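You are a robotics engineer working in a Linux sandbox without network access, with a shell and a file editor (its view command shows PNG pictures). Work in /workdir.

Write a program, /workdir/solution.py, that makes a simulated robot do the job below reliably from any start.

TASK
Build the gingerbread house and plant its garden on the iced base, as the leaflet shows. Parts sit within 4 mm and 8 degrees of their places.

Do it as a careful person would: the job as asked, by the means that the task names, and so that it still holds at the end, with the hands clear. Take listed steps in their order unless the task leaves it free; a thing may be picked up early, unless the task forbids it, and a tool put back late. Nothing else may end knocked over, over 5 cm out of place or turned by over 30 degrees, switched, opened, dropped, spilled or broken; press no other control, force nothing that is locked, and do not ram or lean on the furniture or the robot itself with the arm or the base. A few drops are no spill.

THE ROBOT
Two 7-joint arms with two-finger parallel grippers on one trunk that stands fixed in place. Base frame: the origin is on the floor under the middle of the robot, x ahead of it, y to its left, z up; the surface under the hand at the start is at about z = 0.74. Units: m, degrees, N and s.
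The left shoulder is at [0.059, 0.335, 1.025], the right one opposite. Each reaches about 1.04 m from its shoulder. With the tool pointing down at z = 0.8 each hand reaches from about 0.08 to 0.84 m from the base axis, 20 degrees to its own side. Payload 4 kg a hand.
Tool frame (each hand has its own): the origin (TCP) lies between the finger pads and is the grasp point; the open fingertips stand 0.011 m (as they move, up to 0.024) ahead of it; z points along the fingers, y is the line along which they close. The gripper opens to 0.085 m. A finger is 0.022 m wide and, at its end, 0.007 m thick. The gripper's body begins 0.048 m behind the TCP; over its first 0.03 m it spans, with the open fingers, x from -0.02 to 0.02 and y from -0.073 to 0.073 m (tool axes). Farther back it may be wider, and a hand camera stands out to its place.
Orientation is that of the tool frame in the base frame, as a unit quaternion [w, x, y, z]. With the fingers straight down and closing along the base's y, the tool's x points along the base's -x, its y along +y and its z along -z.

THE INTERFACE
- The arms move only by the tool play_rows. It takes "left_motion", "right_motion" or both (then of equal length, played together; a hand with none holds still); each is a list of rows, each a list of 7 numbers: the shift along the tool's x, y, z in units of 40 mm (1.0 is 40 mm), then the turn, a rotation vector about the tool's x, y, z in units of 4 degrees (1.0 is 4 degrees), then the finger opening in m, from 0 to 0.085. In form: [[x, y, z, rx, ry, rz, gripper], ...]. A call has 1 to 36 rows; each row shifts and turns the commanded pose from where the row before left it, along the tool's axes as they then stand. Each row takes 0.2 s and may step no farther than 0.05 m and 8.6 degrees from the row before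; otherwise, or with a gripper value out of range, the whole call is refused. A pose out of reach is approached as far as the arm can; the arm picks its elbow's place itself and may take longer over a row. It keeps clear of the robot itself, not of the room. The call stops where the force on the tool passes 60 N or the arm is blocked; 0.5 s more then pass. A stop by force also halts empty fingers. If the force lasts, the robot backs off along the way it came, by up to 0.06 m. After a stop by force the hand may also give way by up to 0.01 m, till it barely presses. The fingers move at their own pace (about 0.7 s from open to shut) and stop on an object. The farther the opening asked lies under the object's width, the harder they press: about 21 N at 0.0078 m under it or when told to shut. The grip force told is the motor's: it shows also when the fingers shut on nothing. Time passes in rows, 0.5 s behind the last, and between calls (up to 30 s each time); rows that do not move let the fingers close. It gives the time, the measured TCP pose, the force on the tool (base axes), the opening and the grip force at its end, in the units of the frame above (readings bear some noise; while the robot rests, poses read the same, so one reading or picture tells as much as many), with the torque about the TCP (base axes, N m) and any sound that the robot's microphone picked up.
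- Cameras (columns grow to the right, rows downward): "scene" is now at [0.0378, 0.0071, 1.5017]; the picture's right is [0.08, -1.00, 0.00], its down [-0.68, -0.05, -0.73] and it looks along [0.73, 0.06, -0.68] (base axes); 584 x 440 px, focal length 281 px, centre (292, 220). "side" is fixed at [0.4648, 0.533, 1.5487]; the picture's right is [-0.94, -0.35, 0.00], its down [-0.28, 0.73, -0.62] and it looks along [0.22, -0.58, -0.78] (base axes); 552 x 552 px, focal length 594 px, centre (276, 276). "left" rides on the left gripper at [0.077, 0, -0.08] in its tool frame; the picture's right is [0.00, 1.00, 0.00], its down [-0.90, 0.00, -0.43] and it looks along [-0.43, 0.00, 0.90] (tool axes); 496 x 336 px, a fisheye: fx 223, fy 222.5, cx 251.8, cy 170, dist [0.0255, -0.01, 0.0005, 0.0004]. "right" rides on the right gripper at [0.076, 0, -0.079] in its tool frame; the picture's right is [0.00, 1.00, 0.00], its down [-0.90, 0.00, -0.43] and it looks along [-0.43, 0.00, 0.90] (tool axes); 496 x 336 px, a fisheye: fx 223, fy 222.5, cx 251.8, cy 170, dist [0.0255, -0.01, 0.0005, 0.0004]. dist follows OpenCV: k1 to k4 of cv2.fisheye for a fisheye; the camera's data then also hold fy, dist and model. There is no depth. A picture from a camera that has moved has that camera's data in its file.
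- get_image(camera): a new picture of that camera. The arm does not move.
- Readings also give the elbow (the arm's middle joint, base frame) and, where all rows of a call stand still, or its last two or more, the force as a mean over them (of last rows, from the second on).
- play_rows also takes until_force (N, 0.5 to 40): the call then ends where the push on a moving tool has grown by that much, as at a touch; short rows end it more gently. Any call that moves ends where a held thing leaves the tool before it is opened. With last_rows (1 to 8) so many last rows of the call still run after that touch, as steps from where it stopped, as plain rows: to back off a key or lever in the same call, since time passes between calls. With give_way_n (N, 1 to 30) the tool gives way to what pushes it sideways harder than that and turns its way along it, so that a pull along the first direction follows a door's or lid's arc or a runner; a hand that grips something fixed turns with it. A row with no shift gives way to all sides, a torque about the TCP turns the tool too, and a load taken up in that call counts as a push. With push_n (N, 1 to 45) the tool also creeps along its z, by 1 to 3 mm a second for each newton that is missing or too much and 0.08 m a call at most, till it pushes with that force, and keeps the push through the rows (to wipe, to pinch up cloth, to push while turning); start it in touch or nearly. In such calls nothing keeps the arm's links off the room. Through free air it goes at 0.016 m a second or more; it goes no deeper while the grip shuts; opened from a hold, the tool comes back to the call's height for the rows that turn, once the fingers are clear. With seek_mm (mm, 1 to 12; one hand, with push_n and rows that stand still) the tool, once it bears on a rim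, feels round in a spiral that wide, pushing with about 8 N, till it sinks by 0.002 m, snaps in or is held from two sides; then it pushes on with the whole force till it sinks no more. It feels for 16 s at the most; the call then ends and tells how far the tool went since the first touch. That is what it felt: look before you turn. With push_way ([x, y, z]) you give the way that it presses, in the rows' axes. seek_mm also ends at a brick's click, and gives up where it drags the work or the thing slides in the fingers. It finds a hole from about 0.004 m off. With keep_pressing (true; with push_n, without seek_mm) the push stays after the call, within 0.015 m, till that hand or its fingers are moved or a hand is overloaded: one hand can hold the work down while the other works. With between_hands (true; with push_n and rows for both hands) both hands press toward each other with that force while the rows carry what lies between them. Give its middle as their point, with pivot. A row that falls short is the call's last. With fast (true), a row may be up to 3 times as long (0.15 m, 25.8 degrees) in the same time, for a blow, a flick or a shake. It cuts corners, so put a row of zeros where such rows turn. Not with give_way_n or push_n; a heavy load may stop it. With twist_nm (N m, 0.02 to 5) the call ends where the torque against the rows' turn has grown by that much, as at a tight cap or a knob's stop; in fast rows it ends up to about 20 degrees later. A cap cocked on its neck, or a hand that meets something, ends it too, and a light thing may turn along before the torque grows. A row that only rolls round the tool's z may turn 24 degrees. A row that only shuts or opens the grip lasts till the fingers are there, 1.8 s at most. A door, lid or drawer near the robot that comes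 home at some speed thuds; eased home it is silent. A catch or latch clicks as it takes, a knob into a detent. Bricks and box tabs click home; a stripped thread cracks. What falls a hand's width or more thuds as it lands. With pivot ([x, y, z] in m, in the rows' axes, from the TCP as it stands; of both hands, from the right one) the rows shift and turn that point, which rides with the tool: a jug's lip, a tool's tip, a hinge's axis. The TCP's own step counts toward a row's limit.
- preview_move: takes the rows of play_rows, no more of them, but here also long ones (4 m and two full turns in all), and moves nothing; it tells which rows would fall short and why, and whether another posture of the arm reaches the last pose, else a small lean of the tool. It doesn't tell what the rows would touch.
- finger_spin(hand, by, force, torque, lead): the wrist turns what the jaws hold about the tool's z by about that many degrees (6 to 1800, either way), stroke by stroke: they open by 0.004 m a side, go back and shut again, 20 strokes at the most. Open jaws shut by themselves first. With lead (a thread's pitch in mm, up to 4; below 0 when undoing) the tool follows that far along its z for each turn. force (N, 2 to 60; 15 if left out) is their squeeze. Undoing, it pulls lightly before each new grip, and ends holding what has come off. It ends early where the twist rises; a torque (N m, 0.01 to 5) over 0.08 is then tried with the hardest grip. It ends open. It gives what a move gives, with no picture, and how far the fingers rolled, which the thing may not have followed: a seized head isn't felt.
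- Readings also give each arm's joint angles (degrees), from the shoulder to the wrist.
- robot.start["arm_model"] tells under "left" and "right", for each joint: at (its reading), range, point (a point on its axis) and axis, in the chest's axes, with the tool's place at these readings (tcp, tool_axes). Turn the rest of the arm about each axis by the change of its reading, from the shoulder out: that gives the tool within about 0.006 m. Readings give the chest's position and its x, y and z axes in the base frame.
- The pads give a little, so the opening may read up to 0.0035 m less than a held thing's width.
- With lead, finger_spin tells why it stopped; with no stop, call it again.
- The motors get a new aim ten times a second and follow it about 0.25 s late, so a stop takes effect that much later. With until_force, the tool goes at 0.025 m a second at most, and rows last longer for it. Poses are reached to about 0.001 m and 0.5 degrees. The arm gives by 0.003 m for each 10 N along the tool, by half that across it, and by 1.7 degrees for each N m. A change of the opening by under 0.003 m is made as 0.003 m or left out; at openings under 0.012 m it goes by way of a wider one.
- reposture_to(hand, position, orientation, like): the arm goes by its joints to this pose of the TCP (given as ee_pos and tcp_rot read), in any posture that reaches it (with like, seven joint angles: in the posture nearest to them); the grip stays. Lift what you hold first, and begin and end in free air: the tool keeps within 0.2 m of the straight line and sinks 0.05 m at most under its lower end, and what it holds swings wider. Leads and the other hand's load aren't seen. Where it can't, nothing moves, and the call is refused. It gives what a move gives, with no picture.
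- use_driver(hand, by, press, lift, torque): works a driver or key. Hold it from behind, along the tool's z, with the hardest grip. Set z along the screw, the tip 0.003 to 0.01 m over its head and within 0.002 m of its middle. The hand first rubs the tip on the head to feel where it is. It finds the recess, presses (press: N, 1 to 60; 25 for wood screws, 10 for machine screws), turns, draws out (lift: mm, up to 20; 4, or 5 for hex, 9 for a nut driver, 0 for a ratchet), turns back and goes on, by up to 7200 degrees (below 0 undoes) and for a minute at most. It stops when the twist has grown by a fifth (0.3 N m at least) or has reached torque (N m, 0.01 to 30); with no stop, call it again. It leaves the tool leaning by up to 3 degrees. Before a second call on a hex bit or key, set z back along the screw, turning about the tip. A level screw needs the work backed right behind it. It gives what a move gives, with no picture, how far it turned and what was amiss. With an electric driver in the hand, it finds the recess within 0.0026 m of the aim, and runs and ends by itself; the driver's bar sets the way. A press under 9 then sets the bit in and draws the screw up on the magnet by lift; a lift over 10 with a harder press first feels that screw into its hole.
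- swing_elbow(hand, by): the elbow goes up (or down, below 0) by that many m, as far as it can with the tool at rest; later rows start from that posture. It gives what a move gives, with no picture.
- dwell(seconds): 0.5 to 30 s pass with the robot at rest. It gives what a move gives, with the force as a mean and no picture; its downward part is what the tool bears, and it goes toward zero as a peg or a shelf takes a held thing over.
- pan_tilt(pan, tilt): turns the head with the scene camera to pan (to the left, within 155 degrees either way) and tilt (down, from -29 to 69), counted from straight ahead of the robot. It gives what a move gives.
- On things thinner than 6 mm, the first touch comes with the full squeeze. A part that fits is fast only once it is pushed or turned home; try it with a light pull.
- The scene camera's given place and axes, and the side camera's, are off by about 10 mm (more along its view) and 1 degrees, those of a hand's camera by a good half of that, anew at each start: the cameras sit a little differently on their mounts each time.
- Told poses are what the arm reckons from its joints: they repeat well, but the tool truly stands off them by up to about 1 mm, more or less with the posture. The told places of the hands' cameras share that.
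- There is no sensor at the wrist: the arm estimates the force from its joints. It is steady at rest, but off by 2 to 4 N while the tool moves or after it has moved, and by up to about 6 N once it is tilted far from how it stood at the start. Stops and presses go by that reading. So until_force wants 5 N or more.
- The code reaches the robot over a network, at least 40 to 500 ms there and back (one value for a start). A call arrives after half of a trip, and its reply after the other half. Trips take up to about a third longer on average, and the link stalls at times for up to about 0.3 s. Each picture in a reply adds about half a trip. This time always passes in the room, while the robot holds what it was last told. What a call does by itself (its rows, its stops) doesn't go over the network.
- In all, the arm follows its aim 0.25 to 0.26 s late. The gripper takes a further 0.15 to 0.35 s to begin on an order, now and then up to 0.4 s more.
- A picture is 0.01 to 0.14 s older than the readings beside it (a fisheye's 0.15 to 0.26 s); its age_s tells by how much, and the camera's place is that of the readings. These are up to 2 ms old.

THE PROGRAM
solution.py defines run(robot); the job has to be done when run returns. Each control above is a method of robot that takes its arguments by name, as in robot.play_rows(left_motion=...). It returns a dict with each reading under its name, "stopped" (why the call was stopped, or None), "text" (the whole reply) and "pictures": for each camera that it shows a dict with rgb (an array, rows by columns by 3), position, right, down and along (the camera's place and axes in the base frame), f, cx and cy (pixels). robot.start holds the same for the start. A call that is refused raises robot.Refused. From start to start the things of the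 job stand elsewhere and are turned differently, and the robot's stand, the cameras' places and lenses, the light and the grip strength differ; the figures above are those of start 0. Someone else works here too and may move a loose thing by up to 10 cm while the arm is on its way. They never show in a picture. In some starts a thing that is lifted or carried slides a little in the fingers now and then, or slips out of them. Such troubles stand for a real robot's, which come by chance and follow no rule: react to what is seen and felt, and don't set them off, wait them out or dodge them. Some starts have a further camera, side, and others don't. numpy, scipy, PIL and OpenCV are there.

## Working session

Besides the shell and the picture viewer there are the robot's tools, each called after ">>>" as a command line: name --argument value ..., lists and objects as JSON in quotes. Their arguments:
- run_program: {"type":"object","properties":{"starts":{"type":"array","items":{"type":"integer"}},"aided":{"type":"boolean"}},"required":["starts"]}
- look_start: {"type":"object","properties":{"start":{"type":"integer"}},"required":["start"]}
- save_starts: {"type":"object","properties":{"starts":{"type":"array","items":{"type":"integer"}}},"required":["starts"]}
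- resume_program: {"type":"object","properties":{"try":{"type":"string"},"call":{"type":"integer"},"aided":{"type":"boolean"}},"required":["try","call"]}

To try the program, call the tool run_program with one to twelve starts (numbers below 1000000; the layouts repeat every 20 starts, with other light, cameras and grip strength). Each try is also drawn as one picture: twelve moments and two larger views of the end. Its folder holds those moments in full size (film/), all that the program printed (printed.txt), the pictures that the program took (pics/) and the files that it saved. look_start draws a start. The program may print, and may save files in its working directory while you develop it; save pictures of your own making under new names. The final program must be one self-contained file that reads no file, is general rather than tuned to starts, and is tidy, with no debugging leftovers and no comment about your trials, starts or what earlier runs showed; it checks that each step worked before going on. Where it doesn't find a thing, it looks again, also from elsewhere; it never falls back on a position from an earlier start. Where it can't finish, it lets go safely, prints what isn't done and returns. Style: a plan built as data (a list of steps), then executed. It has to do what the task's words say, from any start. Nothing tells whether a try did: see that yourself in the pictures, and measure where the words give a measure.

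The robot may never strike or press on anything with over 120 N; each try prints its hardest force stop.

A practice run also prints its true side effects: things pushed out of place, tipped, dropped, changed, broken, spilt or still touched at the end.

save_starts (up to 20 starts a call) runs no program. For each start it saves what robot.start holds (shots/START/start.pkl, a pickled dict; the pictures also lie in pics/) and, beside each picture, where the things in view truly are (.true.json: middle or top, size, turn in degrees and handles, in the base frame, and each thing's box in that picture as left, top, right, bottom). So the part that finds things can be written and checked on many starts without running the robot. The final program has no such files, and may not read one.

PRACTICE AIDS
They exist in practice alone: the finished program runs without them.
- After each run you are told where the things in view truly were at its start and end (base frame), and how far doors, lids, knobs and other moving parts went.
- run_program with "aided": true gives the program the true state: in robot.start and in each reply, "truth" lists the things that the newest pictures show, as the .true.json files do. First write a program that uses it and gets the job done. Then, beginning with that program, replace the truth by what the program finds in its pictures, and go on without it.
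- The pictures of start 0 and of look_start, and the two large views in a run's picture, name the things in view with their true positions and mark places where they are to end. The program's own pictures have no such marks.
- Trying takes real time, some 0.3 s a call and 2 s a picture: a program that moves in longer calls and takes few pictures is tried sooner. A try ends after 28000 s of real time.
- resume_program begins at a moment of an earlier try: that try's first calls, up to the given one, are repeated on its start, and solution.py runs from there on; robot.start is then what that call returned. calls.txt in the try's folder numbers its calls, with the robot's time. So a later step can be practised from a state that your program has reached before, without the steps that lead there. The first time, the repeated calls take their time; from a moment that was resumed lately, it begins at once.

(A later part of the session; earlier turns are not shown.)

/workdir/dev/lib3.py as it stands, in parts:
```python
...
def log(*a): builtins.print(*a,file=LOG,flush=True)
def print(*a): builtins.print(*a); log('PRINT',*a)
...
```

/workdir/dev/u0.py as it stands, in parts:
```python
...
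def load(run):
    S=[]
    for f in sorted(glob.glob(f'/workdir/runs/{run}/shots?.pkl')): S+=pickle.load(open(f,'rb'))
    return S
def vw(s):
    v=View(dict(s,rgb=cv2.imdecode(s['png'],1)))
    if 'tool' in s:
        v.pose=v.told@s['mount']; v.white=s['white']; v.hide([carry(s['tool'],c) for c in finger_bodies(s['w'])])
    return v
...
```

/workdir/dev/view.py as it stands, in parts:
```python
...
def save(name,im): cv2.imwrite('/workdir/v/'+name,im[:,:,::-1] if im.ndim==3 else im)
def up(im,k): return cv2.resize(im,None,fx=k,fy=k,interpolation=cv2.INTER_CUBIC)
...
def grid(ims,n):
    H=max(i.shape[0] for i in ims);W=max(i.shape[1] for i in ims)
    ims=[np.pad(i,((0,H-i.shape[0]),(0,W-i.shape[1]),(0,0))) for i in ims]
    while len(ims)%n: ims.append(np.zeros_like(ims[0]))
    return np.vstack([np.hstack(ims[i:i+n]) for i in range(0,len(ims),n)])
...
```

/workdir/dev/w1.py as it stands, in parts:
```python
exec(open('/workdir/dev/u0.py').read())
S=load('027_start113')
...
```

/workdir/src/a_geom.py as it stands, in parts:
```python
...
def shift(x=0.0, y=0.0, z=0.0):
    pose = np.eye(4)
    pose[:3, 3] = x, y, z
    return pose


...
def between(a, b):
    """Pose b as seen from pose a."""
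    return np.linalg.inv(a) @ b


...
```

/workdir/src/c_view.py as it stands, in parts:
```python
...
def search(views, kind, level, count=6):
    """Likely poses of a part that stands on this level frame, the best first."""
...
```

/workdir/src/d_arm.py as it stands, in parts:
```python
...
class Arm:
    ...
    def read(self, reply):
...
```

>>> run_program --starts '[114,115,116,117,118,119,120,121]' --aided true

```text
start 114: the program ran to its end; ended at 1280 s after 830 calls; force stops 0; side effects: none; picture: runs/028_start114/film.png
truly, at the start (base frame, m): gingerbread wall middle [0.723, 0.235, 0.773], turned -90.0 degrees; gingerbread gable middle [0.793, 0.235, 0.792], turned -90.0 degrees; gingerbread roof middle [0.648, 0.235, 0.759], turned 0.0 degrees; gingerbread wall middle [0.723, -0.255, 0.773], turned -90.0 degrees; gingerbread gable middle [0.793, -0.255, 0.792], turned -90.0 degrees; gingerbread roof middle [0.648, -0.255, 0.759], turned 0.0 degrees; peppermint stick middle [0.799, -0.01, 0.764], turned 0.0 degrees; sugar tree middle [0.568, 0.155, 0.78], turned -90.0 degrees; sugar tree middle [0.568, 0.251, 0.78], turned -90.0 degrees; sugar tree middle [0.568, -0.25, 0.78], turned -90.0 degrees; orange lollipop middle [0.568, 0.203, 0.78], turned -90.0 degrees; orange lollipop middle [0.568, -0.31, 0.78], turned -90.0 degrees; red toadstool middle [0.568, 0.299, 0.771], turned -90.0 degrees; red toadstool middle [0.568, -0.19, 0.771], turned -90.0 degrees; iced base middle [0.653, -0.01, 0.759], turned -90.0 degrees; green work board middle [0.683, -0.01, 0.752], turned -90.0 degrees
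truly, at the end (base frame, m): gingerbread wall middle [0.653, 0.03, 0.789], turned -180.0 degrees; gingerbread gable middle [0.613, -0.011, 0.808], turned -90.0 degrees; gingerbread roof middle [0.652, 0.024, 0.842], turned 90.0 degrees; gingerbread wall middle [0.653, -0.05, 0.789], turned 0.0 degrees; gingerbread gable middle [0.693, -0.01, 0.808], turned -90.0 degrees; gingerbread roof middle [0.654, -0.045, 0.842], turned -90.0 degrees; peppermint stick middle [0.653, -0.01, 0.858], turned -90.0 degrees; sugar tree middle [0.652, -0.107, 0.78], turned -90.0 degrees; sugar tree middle [0.713, 0.086, 0.78], turned -90.0 degrees; sugar tree middle [0.713, -0.107, 0.78], turned -90.0 degrees; orange lollipop middle [0.574, 0.019, 0.78], turned 180.0 degrees; orange lollipop middle [0.575, -0.04, 0.78], turned 0.0 degrees; red toadstool middle [0.633, 0.087, 0.771], turned -90.0 degrees; red toadstool middle [0.583, -0.1, 0.771], turned -90.0 degrees
The house is built and the garden planted.

start 115: the program ran to its end; ended at 1014 s after 789 calls; force stops 0; side effects: none; picture: runs/028_start115/film.png
truly, at the start (base frame, m): gingerbread wall middle [0.723, 0.235, 0.773], turned -90.0 degrees; gingerbread gable middle [0.793, 0.235, 0.792], turned -90.0 degrees; gingerbread roof middle [0.648, 0.235, 0.759], turned 0.0 degrees; gingerbread wall middle [0.723, -0.255, 0.773], turned -90.0 degrees; gingerbread gable middle [0.793, -0.255, 0.792], turned -90.0 degrees; gingerbread roof middle [0.648, -0.255, 0.759], turned 0.0 degrees; peppermint stick middle [0.799, -0.01, 0.764], turned 0.0 degrees; sugar tree middle [0.568, 0.155, 0.78], turned -90.0 degrees; sugar tree middle [0.568, 0.251, 0.78], turned -90.0 degrees; sugar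 tree middle [0.568, -0.25, 0.78], turned -90.0 degrees; orange lollipop middle [0.568, 0.203, 0.78], turned -90.0 degrees; orange lollipop middle [0.568, -0.31, 0.78], turned -90.0 degrees; red toadstool middle [0.568, 0.299, 0.771], turned -90.0 degrees; red toadstool middle [0.568, -0.19, 0.771], turned -90.0 degrees; iced base middle [0.653, -0.01, 0.759], turned -90.0 degrees; green work board middle [0.683, -0.01, 0.752], turned -90.0 degrees
truly, at the end (base frame, m): gingerbread wall middle [0.653, 0.03, 0.789], turned 180.0 degrees; gingerbread gable middle [0.613, -0.011, 0.808], turned -90.0 degrees; gingerbread roof middle [0.652, 0.024, 0.842], turned 90.0 degrees; gingerbread wall middle [0.653, -0.05, 0.789], turned 0.0 degrees; gingerbread gable middle [0.693, -0.011, 0.808], turned -90.0 degrees; gingerbread roof middle [0.653, -0.046, 0.842], turned -90.0 degrees; peppermint stick middle [0.653, -0.011, 0.859], turned -90.0 degrees; sugar tree middle [0.653, -0.107, 0.78], turned -90.0 degrees; sugar tree middle [0.713, 0.086, 0.78], turned -90.0 degrees; sugar tree middle [0.712, -0.107, 0.78], turned -90.0 degrees; orange lollipop middle [0.575, 0.02, 0.78], turned -180.0 degrees; orange lollipop middle [0.574, -0.04, 0.78], turned 0.0 degrees; red toadstool middle [0.633, 0.086, 0.771], turned -90.0 degrees; red toadstool middle [0.583, -0.1, 0.771], turned -90.0 degrees
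The house is built and the garden planted.

start 116: the program ran to its end; ended at 1059 s after 793 calls; force stops 0; side effects: none; picture: runs/028_start116/film.png
truly, at the start (base frame, m): gingerbread wall middle [0.723, 0.235, 0.773], turned -90.0 degrees; gingerbread gable middle [0.793, 0.235, 0.792], turned -90.0 degrees; gingerbread roof middle [0.648, 0.235, 0.759], turned 0.0 degrees; gingerbread wall middle [0.723, -0.255, 0.773], turned -90.0 degrees; gingerbread gable middle [0.793, -0.255, 0.792], turned -90.0 degrees; gingerbread roof middle [0.648, -0.255, 0.759], turned 0.0 degrees; peppermint stick middle [0.799, -0.01, 0.764], turned 0.0 degrees; sugar tree middle [0.568, 0.155, 0.78], turned -90.0 degrees; sugar tree middle [0.568, 0.251, 0.78], turned -90.0 degrees; sugar tree middle [0.568, -0.25, 0.78], turned -90.0 degrees; orange lollipop middle [0.568, 0.203, 0.78], turned -90.0 degrees; orange lollipop middle [0.568, -0.31, 0.78], turned -90.0 degrees; red toadstool middle [0.568, 0.299, 0.771], turned -90.0 degrees; red toadstool middle [0.568, -0.19, 0.771], turned -90.0 degrees; iced base middle [0.653, -0.01, 0.759], turned -90.0 degrees; green work board middle [0.683, -0.01, 0.752], turned -90.0 degrees
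truly, at the end (base frame, m): gingerbread wall middle [0.653, 0.03, 0.789], turned -180.0 degrees; gingerbread gable middle [0.613, -0.01, 0.808], turned -90.0 degrees; gingerbread roof middle [0.654, 0.025, 0.842], turned 90.0 degrees; gingerbread wall middle [0.653, -0.05, 0.789], turned 0.0 degrees; gingerbread gable middle [0.693, -0.01, 0.808], turned -90.0 degrees; gingerbread roof middle [0.653, -0.045, 0.842], turned -90.0 degrees; peppermint stick middle [0.653, -0.01, 0.858], turned -90.0 degrees; sugar tree middle [0.652, -0.107, 0.78], turned -90.0 degrees; sugar tree middle [0.713, 0.086, 0.78], turned -90.0 degrees; sugar tree middle [0.713, -0.107, 0.78], turned -90.0 degrees; orange lollipop middle [0.574, 0.02, 0.78], turned 180.0 degrees; orange lollipop middle [0.574, -0.04, 0.78], turned 0.0 degrees; red toadstool middle [0.633, 0.087, 0.771], turned -90.0 degrees; red toadstool middle [0.583, -0.1, 0.771], turned -90.0 degrees
The house is built and the garden planted.

start 117: the program ran to its end; ended at 1270 s after 829 calls; force stops 0; side effects: none; picture: runs/028_start117/film.png
truly, at the start (base frame, m): gingerbread wall middle [0.723, 0.235, 0.773], turned -90.0 degrees; gingerbread gable middle [0.793, 0.235, 0.792], turned -90.0 degrees; gingerbread roof middle [0.648, 0.235, 0.759], turned 0.0 degrees; gingerbread wall middle [0.723, -0.255, 0.773], turned -90.0 degrees; gingerbread gable middle [0.793, -0.255, 0.792], turned -90.0 degrees; gingerbread roof middle [0.648, -0.255, 0.759], turned 0.0 degrees; peppermint stick middle [0.799, -0.01, 0.764], turned 0.0 degrees; sugar tree middle [0.568, 0.155, 0.78], turned -90.0 degrees; sugar tree middle [0.568, 0.251, 0.78], turned -90.0 degrees; sugar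 tree middle [0.568, -0.25, 0.78], turned -90.0 degrees; orange lollipop middle [0.568, 0.203, 0.78], turned -90.0 degrees; orange lollipop middle [0.568, -0.31, 0.78], turned -90.0 degrees; red toadstool middle [0.568, 0.299, 0.771], turned -90.0 degrees; red toadstool middle [0.568, -0.19, 0.771], turned -90.0 degrees; iced base middle [0.653, -0.01, 0.759], turned -90.0 degrees; green work board middle [0.683, -0.01, 0.752], turned -90.0 degrees
truly, at the end (base frame, m): gingerbread wall middle [0.653, 0.03, 0.789], turned -180.0 degrees; gingerbread gable middle [0.612, -0.011, 0.808], turned -90.0 degrees; gingerbread roof middle [0.653, 0.025, 0.842], turned 91.0 degrees; gingerbread wall middle [0.653, -0.05, 0.789], turned 0.0 degrees; gingerbread gable middle [0.694, -0.01, 0.808], turned -90.0 degrees; gingerbread roof middle [0.653, -0.045, 0.842], turned -89.0 degrees; peppermint stick middle [0.653, -0.01, 0.859], turned -89.0 degrees; sugar tree middle [0.653, -0.107, 0.78], turned -84.0 degrees; sugar tree middle [0.712, 0.086, 0.78], turned -90.0 degrees; sugar tree middle [0.713, -0.107, 0.78], turned -90.0 degrees; orange lollipop middle [0.574, 0.019, 0.78], turned -180.0 degrees; orange lollipop middle [0.575, -0.04, 0.78], turned 0.0 degrees; red toadstool middle [0.632, 0.086, 0.771], turned -90.0 degrees; red toadstool middle [0.583, -0.1, 0.771], turned -90.0 degrees
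The house is built and the garden planted.

start 118: the program ran to its end; ended at 1168 s after 784 calls; force stops 0; side effects: none; picture: runs/028_start118/film.png
truly, at the start (base frame, m): gingerbread wall middle [0.723, 0.235, 0.773], turned -90.0 degrees; gingerbread gable middle [0.793, 0.235, 0.792], turned -90.0 degrees; gingerbread roof middle [0.648, 0.235, 0.759], turned 0.0 degrees; gingerbread wall middle [0.723, -0.255, 0.773], turned -90.0 degrees; gingerbread gable middle [0.793, -0.255, 0.792], turned -90.0 degrees; gingerbread roof middle [0.648, -0.255, 0.759], turned 0.0 degrees; peppermint stick middle [0.799, -0.01, 0.764], turned 0.0 degrees; sugar tree middle [0.568, 0.155, 0.78], turned -90.0 degrees; sugar tree middle [0.568, 0.251, 0.78], turned -90.0 degrees; sugar tree middle [0.568, -0.25, 0.78], turned -90.0 degrees; orange lollipop middle [0.568, 0.203, 0.78], turned -90.0 degrees; orange lollipop middle [0.568, -0.31, 0.78], turned -90.0 degrees; red toadstool middle [0.568, 0.299, 0.771], turned -90.0 degrees; red toadstool middle [0.568, -0.19, 0.771], turned -90.0 degrees; iced base middle [0.653, -0.01, 0.759], turned -90.0 degrees; green work board middle [0.683, -0.01, 0.752], turned -90.0 degrees
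truly, at the end (base frame, m): gingerbread wall middle [0.654, 0.03, 0.789], turned 180.0 degrees; gingerbread gable middle [0.614, -0.01, 0.808], turned -90.0 degrees; gingerbread roof middle [0.653, 0.025, 0.842], turned 90.0 degrees; gingerbread wall middle [0.653, -0.05, 0.789], turned 0.0 degrees; gingerbread gable middle [0.693, -0.01, 0.808], turned -90.0 degrees; gingerbread roof middle [0.654, -0.045, 0.842], turned -90.0 degrees; peppermint stick middle [0.653, -0.01, 0.858], turned -90.0 degrees; sugar tree middle [0.653, -0.107, 0.78], turned -90.0 degrees; sugar tree middle [0.714, 0.086, 0.78], turned -90.0 degrees; sugar tree middle [0.714, -0.108, 0.78], turned -90.0 degrees; orange lollipop middle [0.575, 0.02, 0.78], turned -180.0 degrees; orange lollipop middle [0.575, -0.04, 0.78], turned 0.0 degrees; red toadstool middle [0.633, 0.088, 0.771], turned -82.0 degrees; red toadstool middle [0.583, -0.1, 0.771], turned -90.0 degrees
The house is built and the garden planted.

start 119: the program ran to its end; ended at 1303 s after 824 calls; force stops 0; side effects: none; picture: runs/028_start119/film.png
truly, at the start (base frame, m): gingerbread wall middle [0.723, 0.235, 0.773], turned -90.0 degrees; gingerbread gable middle [0.793, 0.235, 0.792], turned -90.0 degrees; gingerbread roof middle [0.648, 0.235, 0.759], turned 0.0 degrees; gingerbread wall middle [0.723, -0.255, 0.773], turned -90.0 degrees; gingerbread gable middle [0.793, -0.255, 0.792], turned -90.0 degrees; gingerbread roof middle [0.648, -0.255, 0.759], turned 0.0 degrees; peppermint stick middle [0.799, -0.01, 0.764], turned 0.0 degrees; sugar tree middle [0.568, 0.155, 0.78], turned -90.0 degrees; sugar tree middle [0.568, 0.251, 0.78], turned -90.0 degrees; sugar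 tree middle [0.568, -0.25, 0.78], turned -90.0 degrees; orange lollipop middle [0.568, 0.203, 0.78], turned -90.0 degrees; orange lollipop middle [0.568, -0.31, 0.78], turned -90.0 degrees; red toadstool middle [0.568, 0.299, 0.771], turned -90.0 degrees; red toadstool middle [0.568, -0.19, 0.771], turned -90.0 degrees; iced base middle [0.653, -0.01, 0.759], turned -90.0 degrees; green work board middle [0.683, -0.01, 0.752], turned -90.0 degrees
truly, at the end (base frame, m): gingerbread wall middle [0.653, 0.03, 0.789], turned -180.0 degrees; gingerbread gable middle [0.613, -0.01, 0.808], turned -90.0 degrees; gingerbread roof middle [0.653, 0.025, 0.842], turned 90.0 degrees; gingerbread wall middle [0.653, -0.05, 0.789], turned 0.0 degrees; gingerbread gable middle [0.693, -0.01, 0.808], turned -90.0 degrees; gingerbread roof middle [0.653, -0.045, 0.842], turned -90.0 degrees; peppermint stick middle [0.653, -0.01, 0.858], turned -90.0 degrees; sugar tree middle [0.652, -0.108, 0.78], turned -90.0 degrees; sugar tree middle [0.713, 0.086, 0.78], turned -90.0 degrees; sugar tree middle [0.713, -0.107, 0.78], turned -90.0 degrees; orange lollipop middle [0.574, 0.02, 0.78], turned -180.0 degrees; orange lollipop middle [0.575, -0.04, 0.78], turned 0.0 degrees; red toadstool middle [0.634, 0.086, 0.771], turned -90.0 degrees; red toadstool middle [0.583, -0.1, 0.771], turned -90.0 degrees
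The house is built and the garden planted.

start 120: the program ran to its end; ended at 1029 s after 773 calls; force stops 0; side effects: none; picture: runs/028_start120/film.png
truly, at the start (base frame, m): gingerbread wall middle [0.723, 0.235, 0.773], turned -90.0 degrees; gingerbread gable middle [0.793, 0.235, 0.792], turned -90.0 degrees; gingerbread roof middle [0.648, 0.235, 0.759], turned 0.0 degrees; gingerbread wall middle [0.723, -0.255, 0.773], turned -90.0 degrees; gingerbread gable middle [0.793, -0.255, 0.792], turned -90.0 degrees; gingerbread roof middle [0.648, -0.255, 0.759], turned 0.0 degrees; peppermint stick middle [0.799, -0.01, 0.764], turned 0.0 degrees; sugar tree middle [0.568, 0.155, 0.78], turned -90.0 degrees; sugar tree middle [0.568, 0.251, 0.78], turned -90.0 degrees; sugar tree middle [0.568, -0.25, 0.78], turned -90.0 degrees; orange lollipop middle [0.568, 0.203, 0.78], turned -90.0 degrees; orange lollipop middle [0.568, -0.31, 0.78], turned -90.0 degrees; red toadstool middle [0.568, 0.299, 0.771], turned -90.0 degrees; red toadstool middle [0.568, -0.19, 0.771], turned -90.0 degrees; iced base middle [0.653, -0.01, 0.759], turned -90.0 degrees; green work board middle [0.683, -0.01, 0.752], turned -90.0 degrees
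truly, at the end (base frame, m): gingerbread wall middle [0.653, 0.03, 0.789], turned -180.0 degrees; gingerbread gable middle [0.613, -0.01, 0.808], turned -90.0 degrees; gingerbread roof middle [0.653, 0.025, 0.842], turned 91.0 degrees; gingerbread wall middle [0.653, -0.05, 0.789], turned 1.0 degrees; gingerbread gable middle [0.693, -0.009, 0.808], turned -90.0 degrees; gingerbread roof middle [0.651, -0.045, 0.842], turned -89.0 degrees; peppermint stick middle [0.654, -0.01, 0.859], turned -89.0 degrees; sugar tree middle [0.653, -0.106, 0.78], turned -90.0 degrees; sugar tree middle [0.712, 0.087, 0.78], turned -90.0 degrees; sugar tree middle [0.713, -0.106, 0.78], turned -90.0 degrees; orange lollipop middle [0.575, 0.019, 0.78], turned -180.0 degrees; orange lollipop middle [0.575, -0.04, 0.78], turned 0.0 degrees; red toadstool middle [0.633, 0.086, 0.771], turned -90.0 degrees; red toadstool middle [0.583, -0.099, 0.771], turned -90.0 degrees
The house is built and the garden planted.

start 121: the program ran to its end; ended at 993 s after 765 calls; force stops 0; side effects: none; picture: runs/028_start121/film.png
truly, at the start (base frame, m): gingerbread wall middle [0.723, 0.235, 0.773], turned -90.0 degrees; gingerbread gable middle [0.793, 0.235, 0.792], turned -90.0 degrees; gingerbread roof middle [0.648, 0.235, 0.759], turned 0.0 degrees; gingerbread wall middle [0.723, -0.255, 0.773], turned -90.0 degrees; gingerbread gable middle [0.793, -0.255, 0.792], turned -90.0 degrees; gingerbread roof middle [0.648, -0.255, 0.759], turned 0.0 degrees; peppermint stick middle [0.799, -0.01, 0.764], turned 0.0 degrees; sugar tree middle [0.568, 0.155, 0.78], turned -90.0 degrees; sugar tree middle [0.568, 0.251, 0.78], turned -90.0 degrees;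 sugar tree middle [0.568, -0.25, 0.78], turned -90.0 degrees; orange lollipop middle [0.568, 0.203, 0.78], turned -90.0 degrees; orange lollipop middle [0.568, -0.31, 0.78], turned -90.0 degrees; red toadstool middle [0.568, 0.299, 0.771], turned -90.0 degrees; red toadstool middle [0.568, -0.19, 0.771], turned -90.0 degrees; iced base middle [0.653, -0.01, 0.759], turned -90.0 degrees; green work board middle [0.683, -0.01, 0.752], turned -90.0 degrees
truly, at the end (base frame, m): gingerbread wall middle [0.653, 0.03, 0.789], turned 180.0 degrees; gingerbread gable middle [0.613, -0.01, 0.808], turned -90.0 degrees; gingerbread roof middle [0.654, 0.025, 0.842], turned 90.0 degrees; gingerbread wall middle [0.653, -0.05, 0.789], turned 0.0 degrees; gingerbread gable middle [0.693, -0.01, 0.808], turned -90.0 degrees; gingerbread roof middle [0.652, -0.045, 0.842], turned -90.0 degrees; peppermint stick middle [0.654, -0.01, 0.858], turned -90.0 degrees; sugar tree middle [0.652, -0.107, 0.78], turned -90.0 degrees; sugar tree middle [0.714, 0.086, 0.78], turned -90.0 degrees; sugar tree middle [0.714, -0.108, 0.78], turned -90.0 degrees; orange lollipop middle [0.575, 0.02, 0.78], turned 180.0 degrees; orange lollipop middle [0.574, -0.04, 0.78], turned 0.0 degrees; red toadstool middle [0.634, 0.086, 0.771], turned -90.0 degrees; red toadstool middle [0.582, -0.1, 0.771], turned -90.0 degrees
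The house is built and the garden planted.
```

```bash
cd /workdir; python dev/sm.py 028
```

```text
##### 028_start114
  third tree     lower #576 [ 0.4 -0.0 11.1] False sq 13.3
  third tree     lower #589 [ 0.8  0.1 12.4] False sq 13.6
  third tree     lower #602 [0.5 0.2 1.2] False sq 13.7
  take the hands end t=1280 calls 830 shots 123
##### 028_start115
  take the hands end t=1014 calls 789 shots 121
##### 028_start116
  left roof      parts roof [57, 58] [(617.5, 229.9, 747.2, 0.4)] shares [0.83, 0.79, 0.11]
  left roof      fit reach_round roof [59] [ 1.9  0.6  0.3 -0.1  0.5  0.1] 0.55/214 err[1.3 0.4 0.0] tilt0
  right lollipop fit measure_hold lollipop [96] [ 0.3  0.3  0.3 -0.0  0.0 -0.0] 0.54/26 err[ 0.6  0.6 -1.5] tilt0
  take the hands end t=1059 calls 793 shots 123
##### 028_start117
  left wall      lower #136 [-0.0  0.4  4.3] False sq 5.3
  left wall      lower #141 [ 0.2 -0.7  0.3] False sq 5.3
  left wall      parts wall [35, 36, 37, 38] [(723.2, 232.9, 747.7, 89.7)] shares [0.89, 0.26, 0.18, 0.17, 0.12]
  left wall      parts wall [39, 40] [(722.7, 233.4, 748.4, 89.8)] shares [0.9, 0.84, 0.38, 0.3, 0.18, 0.15, 0.11]
  left wall      lower #172 [-0.3 -0.3  0.5] False sq 0.1
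  left wall      lower #192 [ 0.4 -0.9  2.0] False sq 4.6
  left lollipop  fit measure_hold lollipop [108] [ 0.1  0.3  1.1  0.0  0.0 -0.0] 0.52/25 err[0.5 0.4 0.2] tilt1
  take the hands end t=1270 calls 829 shots 129
##### 028_start118
  measure the ba mount [ 4.5 -0.3 -1.1  0.6 -0.2 -0.0] base [-0.24, -1.29, 0.91, 0.0, 0.0, -0.09] [0.08, -0.12]
  take the hands end t=1168 calls 784 shots 121
##### 028_start119
  right roof     fit reach_round roof [63] [-2.8 -2.0 -0.1 -0.0  0.0 -0.6] 0.07/229 err[ 13.1 -61.6  -0.1] tilt0
  right roof     parts roof [64, 65] [(632.6, -196.0, 749.3, -0.9)] shares [0.9, 0.11, 0.08]
  right roof     parts roof [66, 67] [(632.6, -196.2, 749.2, -0.9)] shares [0.89, 0.87, 0.16]
  right roof     lower #401 [ 0.5 -0.4  1.4] False sq 10.9
  take the hands end t=1302 calls 824 shots 126
##### 028_start120
  right roof     fit measure_placed roof [65, 66] [ 0.2 -2.7 -0.5 -0.6 -1.3  0.3] 0.79/214 err[-0.6 -0.1 -0.7] tilt35
  take the hands end t=1028 calls 773 shots 121
##### 028_start121
  take the hands end t=993 calls 765 shots 121
```

```bash
cd /workdir; grep -A16 "== third tree" runs/028_start114/log.txt | cut -c1-170; grep -A18 "== left wall" runs/028_start117/log.txt | cut -c1-170; grep -h measure_hold runs/02[4-8]_*/log.txt | awk '{print $3}' | sort | uniq -c; python - <<'E'
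import glob,re,numpy as np
for d in sorted(glob.glob('/workdir/runs/02[4-8]_*')):
    try: L=open(d+'/log.txt').read().split('\n')
    except: continue
    st=''
    for l in L:
        if l.startswith('=='): st=l[3:].split(' #')[0]
        if 'measure_hold' in l and '02' in d:
            B=re.findall(r'\[[^\]]*\]',l); v=np.array([float(x) for x in re.findall(r'-?\d+\.\d+',B[1])])
            if np.abs(v).max()>2.0 and not d.split('/')[-1].startswith(('026','027')): print(d[-12:],st,l.strip()[16:])
E
```

```text
== third tree #549 t=0
    parts tree [85, 86] [(568.1, 155.2, 764.0, 0.0)] shares [0.95, 0.94, 0.86]
    lower #561 [-0.1  0.2 -0.3] False sq 0.1
    fit reach_round tree [87] [-0.3 -1.2  0.1 -0.0  0.2 -0.0] 0.85/74 err[-0.3 -1.0  0.1] tilt0
    fit reach_round tree [85, 86, 87] [-0.3 -0.4 -0.2  0.0  0.0 -0.0] 0.82/155 err[-0.2 -0.2 -0.1] tilt0
    grip #569 True w 22.1 sq 13.9
    fit measure_hold tree [88] [-0.2  0.6  0.1 -0.0  0.3 -0.0] 0.89/56 err[ 0.1  0.3 -0.8] tilt0
      stop right stopped in row 12 (right hand): the force on the tool changed by as mu [ 0.3 -2.4  1.1]
    lower #576 [ 0.4 -0.0 11.1] False sq 13.3
    fit measure_hold tree [89] [-0.2  0.4 -0.0 -0.1  0.2 -0.0] 0.86/56 err[-0.0  0.9 -0.6] tilt0
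      stop right stopped in row 11 (right hand): the force on the tool changed by as mu [-0.5 -3.9 -1.1]
    lower #589 [ 0.8  0.1 12.4] False sq 13.6
    fit measure_hold tree [90] [-0.3  0.4  0.2  0.0  0.9 -0.0] 0.88/56 err[-1.0  0.5 -0.4] tilt1
    lower #602 [0.5 0.2 1.2] False sq 13.7
    fit measure_placed tree [91, 92] [ 0.5  1.0  0.8 -0.2 -0.3  0.0] 0.97/65 err[0.9 0.0 0.6] tilt0
== right lollipop #611 t=0
    parts lollipop [93, 94] [(567.7, -310.2, 763.7, 0.0)] shares [1.0, 1.0]
== left wall #98 t=0
    parts wall [31, 32] [(723.0, 235.1, 747.9, 90.0)] shares [0.85, 0.84, 0.63, 0.4, 0.2, 0.15, 0.13]
    lower #110 [-0.2  0.4  0.3] False sq 0.1
    fit reach_round wall [33] [-0.1 -0.1  0.0  0.3  0.0 -0.1] 0.82/256 err[-0.1  0.1 -0.0] tilt0
    fit reach_round wall [31, 32, 33] [-0.1 -0.0  0.1  0.2 -0.0 -0.0] 0.84/537 err[-0.1  0.1  0.1] tilt0
    grip #123 True w 6.1 sq 5.2
    end_shift 34 0.2 err[0.2 0.0 0.1] tilt0
      stop left stopped in row 11 (left hand): the force on the tool changed by as muc [ 1.2  0.1 -0.1]
    lower #136 [-0.0  0.4  4.3] False sq 5.3
    lower #141 [ 0.2 -0.7  0.3] False sq 5.3
    parts wall [35, 36, 37, 38] [(723.2, 232.9, 747.7, 89.7)] shares [0.89, 0.26, 0.18, 0.17, 0.12]
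    parts wall [39, 40] [(722.7, 233.4, 748.4, 89.8)] shares [0.9, 0.84, 0.38, 0.3, 0.18, 0.15, 0.11]
    lower #172 [-0.3 -0.3  0.5] False sq 0.1
    fit reach_round wall [41] [ 0.1  0.1  0.0  0.1  0.0 -0.2] 0.87/256 err[0.4 0.4 0.4] tilt0
    fit reach_round wall [39, 40, 41] [-0.1  0.1  0.3 -0.0 -0.1 -0.1] 0.85/544 err[0.3 0.4 0.7] tilt0
    grip #179 True w 6.1 sq 4.9
    end_shift 42 1.2 err[-0.1 -0.4  0.7] tilt1
    lower #192 [ 0.4 -0.9  2.0] False sq 4.6
    fit measure_placed wall [43, 44] [ 0.3 -0.8 -1.3 -0.7 -0.3  0.1] 0.95/264 err[ 0.1 -0.1 -1.4] tilt0
     47 gable
     51 lollipop
     38 roof
     19 stick
     34 toadstool
     65 tree
     29 wall
025_start106 left roof  roof [58] [-1.0  0.1 -5.8 -0.1 -0.2  1.1] 0.76/165 err[-1.2  0.2  1.4] tilt35
025_start108 right roof  roof [66] [ 0.2  0.2 -3.1 -0.0 -2.2  0.7] 0.96/116 err[ 0.3 -0.2 -0.3] tilt33
```

```bash
cd /workdir; cat > dev/w2.py <<'E'
exec(open('/workdir/dev/u0.py').read())
import re
for d in sorted(glob.glob('/workdir/runs/02[4-8]_*')):
    run=d.split('/')[-1]
    try: S=load(run); L=open(d+'/log.txt').read()
    except Exception as e: continue
    out=[]
    for st in ('left roof','right roof'):
        m=re.search(r'== %s.*?(?===|$)'%st,L,re.S)
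        if not m: continue
        g=re.findall(r'grip #\d+ \w+ w (\S+) sq (\S+)',m.group(0)); lo=re.findall(r'lower .* sq (\S+)',m.group(0))
        T=lambda s:(s['truth']['things'] if isinstance(s['truth'],dict) else s['truth'])
        for s in S:
            if s['step']==st and s.get('who')=='measure_hold':
                r=min([t for t in T(s) if 'roof' in t['name']],key=lambda t:np.linalg.norm(t['centre']-s['tool'][:3,3]))
                out.append('%s g%s end %s w %.1f in tool %s'%(st[0],g[0],lo[-1],s['w']*1000,between(s['tool'],shift(*r['centre']))[:3,3]*1000)); break
    print(run[4:],' | '.join(out).replace("'",''))
E
python dev/w2.py
```

```text
start101 l g(17.7, 13.0) end 13.4 w 17.7 in tool [ 0.9  0.1 19.8] | r g(17.7, 12.8) end 12.5 w 17.7 in tool [ 0.3  0.5 21.2]
start102 l g(17.5, 8.5) end 8.9 w 17.5 in tool [ 1.5 -0.3 20.0] | r g(17.5, 8.8) end 8.4 w 17.5 in tool [ 0.8 -0.3 20.5]
start103 l g(17.6, 8.9) end 8.6 w 17.6 in tool [ 0.8 -0.2 19.2] | r g(17.6, 8.2) end 8.5 w 17.6 in tool [ 1.5  0.4 18.8]
start104 l g(17.7, 11.1) end 10.7 w 17.7 in tool [-0.1 -0.5 18.9] | r g(17.7, 10.6) end 11.1 w 17.7 in tool [-1.4 -0.1 19.4]
start105 l g(17.7, 9.7) end 10.0 w 17.7 in tool [ 0.0  0.1 18.9] | r g(17.7, 9.7) end 10.0 w 17.7 in tool [ 1.4  0.6 19.7]
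start106 l g(17.6, 8.1) end 6.8 w 17.2 in tool [-0.1 -0.1 26.7] | r g(17.6, 5.8) end 5.8 w 17.6 in tool [ 0.3 -0.1 20.9]
start107 l g(17.5, 15.0) end 14.9 w 17.5 in tool [ 0.7 -0.4 19.8] | r g(17.5, 11.8) end 11.4 w 17.5 in tool [ 0.8  1.0 19.1]
start108 l g(17.7, 11.4) end 11.3 w 17.7 in tool [ 1.6 -0.3 19.0] | r g(17.7, 9.9) end 8.6 w 17.7 in tool [ 0.5  0.4 22.4]
start109 l g(17.6, 6.4) end 6.8 w 17.6 in tool [ 0.5  0.5 19.5] | r g(17.6, 6.1) end 6.1 w 17.6 in tool [ 0.1 -0.8 20.3]
start110 
start111 
start112 
start110 l g(17.6, 7.5) end 7.4 w 17.6 in tool [ 0.1 -0.7 19.2] | r g(17.6, 7.5) end 7.1 w 17.6 in tool [ 0.4  0.0 19.9]
start112 
start113 
start114 l g(17.5, 13.1) end 13.5 w 17.5 in tool [ 0.9 -0.6 18.9] | r g(17.5, 13.4) end 13.2 w 17.5 in tool [ 0.3  0.4 19.1]
start115 l g(17.7, 7.9) end 8.0 w 17.7 in tool [ 1.0 -0.0 19.8] | r g(17.7, 8.4) end 7.9 w 17.7 in tool [-0.2  0.7 18.6]
start116 l g(17.6, 7.8) end 8.5 w 17.6 in tool [ 0.0 -1.3 19.0] | r g(17.6, 8.1) end 7.3 w 17.6 in tool [-0.0  0.2 19.5]
start117 l g(17.6, 8.4) end 8.1 w 17.6 in tool [ 0.2 -0.4 18.7] | r g(17.6, 8.5) end 7.9 w 17.6 in tool [ 1.0 -0.3 20.1]
start118 l g(17.6, 6.6) end 6.3 w 17.6 in tool [ 1.0  0.4 20.2] | r g(17.6, 6.2) end 6.4 w 17.6 in tool [ 1.2  0.7 21.8]
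start119 l g(17.7, 11.2) end 11.0 w 17.7 in tool [ 1.9 -1.0 18.3] | r g(17.7, 11.3) end 10.9 w 17.7 in tool [ 0.7  0.5 20.0]
start120 l g(17.6, 9.9) end 9.8 w 17.6 in tool [ 0.5  0.7 20.0] | r g(17.6, 9.9) end 9.8 w 17.6 in tool [ 1.3  0.4 19.4]
start121 l g(17.7, 6.9) end 6.5 w 17.7 in tool [ 1.7  0.8 20.3] | r g(17.7, 7.1) end 6.6 w 17.7 in tool [ 0.6 -0.4 19.1]
```

```bash
cd /workdir; sed -n '/== left wall/,$p' runs/027_start112/log.txt | cut -c1-150 | head -48; cat > dev/w3.py <<'E'
exec(open('/workdir/dev/u0.py').read())
S=load('027_start112')
print([(i,s['step'][:8],s.get('who')) for i,s in enumerate(S) if 42<i<64])
T=lambda s:(s['truth']['things'] if isinstance(s['truth'],dict) else s['truth'])
for i in (43,46,47,54,55,56,62):
    print(i,[(t['name'][12:],t['centre'],t['yaw'],t['tilt']) for t in T(S[i]) if ('wall' in t['name'] or 'gable' in t['name']) and abs(t['centre'][1])<0.15])
save('w3.png',grid([up(vw(S[i]).rgb[:, 60:440],2) for i in (46,54,62)],3))
E
python dev/w3.py
```

```text
== left wall #98 t=0
    parts wall [31, 32] [(723.8, 234.8, 748.6, 90.0)] shares [0.95, 0.94, 0.39, 0.3, 0.17, 0.16, 0.12]
    lower #114 [-0.0 -0.5 -0.0] False sq 0.1
    fit reach_round wall [33] [-0.3  0.5 -0.1  0.1 -0.0  0.2] 0.83/151 err[-0.5 -0.1  0.6] tilt0
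    fit reach_round wall [31, 32, 33] [-0.4  0.3  0.5 -0.0 -0.1  0.0] 0.86/365 err[-0.6 -0.4  1.1] tilt0
    grip #121 True w 6.1 sq 3.5
    INJECT wall [-0.6 -1.6]
    end_shift 34 2.3 err[-0.4  0.0  1.1] tilt1
    lower #130 [0.5 0.4 1.0] False sq 3.7
    fit measure_placed wall [35, 36] [ 0.5 -0.9 -0.6 -0.8 -0.1 -0.1] 0.96/193 err[ 0.8 -0.5 -0.3] tilt0
== right wall #139 t=0
    parts wall [37, 38] [(723.6, -255.7, 748.8, 90.0)] shares [0.87, 0.84, 0.35, 0.35, 0.31, 0.2, 0.16]
    lower #156 [-0.0  0.3 -0.0] False sq 0.1
    fit reach_round wall [39] [ 0.5  0.2 -0.2 -0.0  0.1 -0.2] 0.78/134 err[-0.2 -0.2  0.7] tilt0
    fit reach_round wall [37, 38, 39] [ 0.2  0.1  0.4  0.0  0.2 -0.2] 0.80/337 err[-0.5 -0.3  1.2] tilt0
    grip #163 True w 6.1 sq 4.4
    INJECT wall [-0.9  2.3]
    end_shift 40 0.2 err[-0.1 -0.1  1.1] tilt1
    lower #176 [ 0.2 -1.0  0.7] False sq 4.9
    fit measure_placed wall [41, 42] [-1.1 -0.2  1.1  0.5  0.1  0.1] 0.91/191 err[ 0.0 -0.2  1.1] tilt0
== back gable #185 t=0
    parts gable [43, 44] [(793.5, -255.7, 748.6, 90.1)] shares [0.77, 0.76, 0.28, 0.13, 0.1, 0.1, 0.09]
    lower #195 [0.5 0.5 0.6] False sq 0.1
    fit reach_round gable [45] [ 0.1  0.2 -0.0  0.1  0.0 -0.0] 0.77/223 err[-0.5 -0.3  0.8] tilt0
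    fit reach_round gable [43, 44, 45] [ 0.1  0.2  0.3 -0.1  0.1  0.0] 0.77/452 err[-0.5 -0.4  1.1] tilt0
    grip #208 True w 6.1 sq 5.3
    INJECT gable [1.5 0.4]
    end_shift 46 2.1 err[-0.4  0.4  0.4] tilt0
      stop right stopped in row 30 (right hand): the force on the tool changed by as mu [-1.3 -0.4 -0.4]
    lower #217 [ 0.2 -0.1 22.2] False sq 5.1
    lower #222 [ 0.2 -0.5 -0.3] False sq 5.5
    parts gable [47, 48, 49, 50] [(794.6, -257.4, 748.2, 90.1)] shares [0.85, 0.28, 0.25, 0.19, 0.19, 0.11]
    parts gable [51, 52] [(793.7, -257.0, 748.6, 90.3)] shares [0.79, 0.79, 0.27, 0.25, 0.11, 0.09, 0.07]
    lower #253 [-0.2 -0.2  0.1] False sq 0.1
    fit reach_round gable [53] [-0.2 -0.2 -0.1  0.1  0.0  0.2] 0.78/192 err[-0.0 -0.9  0.8] tilt0
    fit reach_round gable [51, 52, 53] [ 0.0 -0.1  0.0  0.2  0.1  0.1] 0.77/386 err[ 0.1 -0.8  0.9] tilt0
    grip #260 True w 6.1 sq 3.7
    end_shift 54 0.5 err[0.2 0.1 0.2] tilt0
      stop right stopped in row 36 (right hand): the force on the tool changed by as mu [-0.2  0.6  1.5]
    lower #269 [ 0.4 -0.1 12.1] False sq 4.0
    lower #276 [-0.4  0.2  0.3] False sq 4.2
    parts gable [55, 56, 57, 58] [(795.0, -257.2, 748.3, 90.2)] shares [0.83, 0.27, 0.25, 0.2, 0.19, 0.1]
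    parts gable [59, 60] [(794.3, -257.0, 748.1, 90.4)] shares [0.82, 0.8, 0.28, 0.28, 0.13, 0.11, 0.05]
    lower #307 [ 0.3 -0.8 -0.3] False sq 0.1
    fit reach_round gable [61] [ 0.2 -0.0 -0.1  0.0  0.0  0.0] 0.75/194 err[ 0.4 -0.4  0.3] tilt0
    fit reach_round gable [59, 60, 61] [ 0.2 -0.0  0.0  0.2  0.2 -0.0] 0.78/386 err[ 0.3 -0.4  0.4] tilt0
    grip #316 True w 6.1 sq 3.8
    end_shift 62 1.4 err[-0.4  0.5 -0.4] tilt1
[(43, 'back gab', 'reach_round'), (44, 'back gab', 'reach_round'), (45, 'back gab', 'reach_round'), (46, 'back gab', 'seat'), (47, 'back gab', 'survey'), (48, 'back gab', 'survey'), (49, 'back gab', 'survey'), (50, 'back gab', 'survey'), (51, 'back gab', 'reach_round'), (52, 'back gab', 'reach_round'), (53, 'back gab', 'reach_round'), (54, 'back gab', 'seat'), (55, 'back gab', 'survey'), (56, 'back gab', 'survey'), (57, 'back gab', 'survey'), (58, 'back gab', 'survey'), (59, 'back gab', 'reach_round'), (60, 'back gab', 'reach_round'), (61, 'back gab', 'reach_round'), (62, 'back gab', 'seat'), (63, 'back gab', 'survey')]
43 [('wall', [0.653, 0.029, 0.789], 180.0, 0), ('wall', [0.652, -0.05, 0.789], 0.0, 0)]
46 [('wall', [0.653, 0.029, 0.789], 180.0, 0), ('wall', [0.652, -0.05, 0.789], 0.0, 0), ('gable', [0.692, -0.012, 0.866], -90.0, 0)]
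47 [('wall', [0.654, 0.008, 0.771], 180.0, 99), ('wall', [0.653, -0.073, 0.771], 0.0, 99)]
54 [('wall', [0.654, 0.008, 0.771], 180.0, 99), ('wall', [0.653, -0.073, 0.771], 0.0, 99), ('gable', [0.692, -0.011, 0.866], -90.0, 0)]
55 [('wall', [0.654, 0.008, 0.771], 180.0, 99), ('wall', [0.653, -0.073, 0.771], 0.0, 99)]
56 [('wall', [0.654, 0.008, 0.771], 180.0, 99), ('wall', [0.653, -0.073, 0.771], 0.0, 99)]
62 [('wall', [0.654, 0.008, 0.771], 180.0, 99), ('wall', [0.653, -0.073, 0.771], 0.0, 99), ('gable', [0.693, -0.011, 0.867], -90.0, 1)]
```

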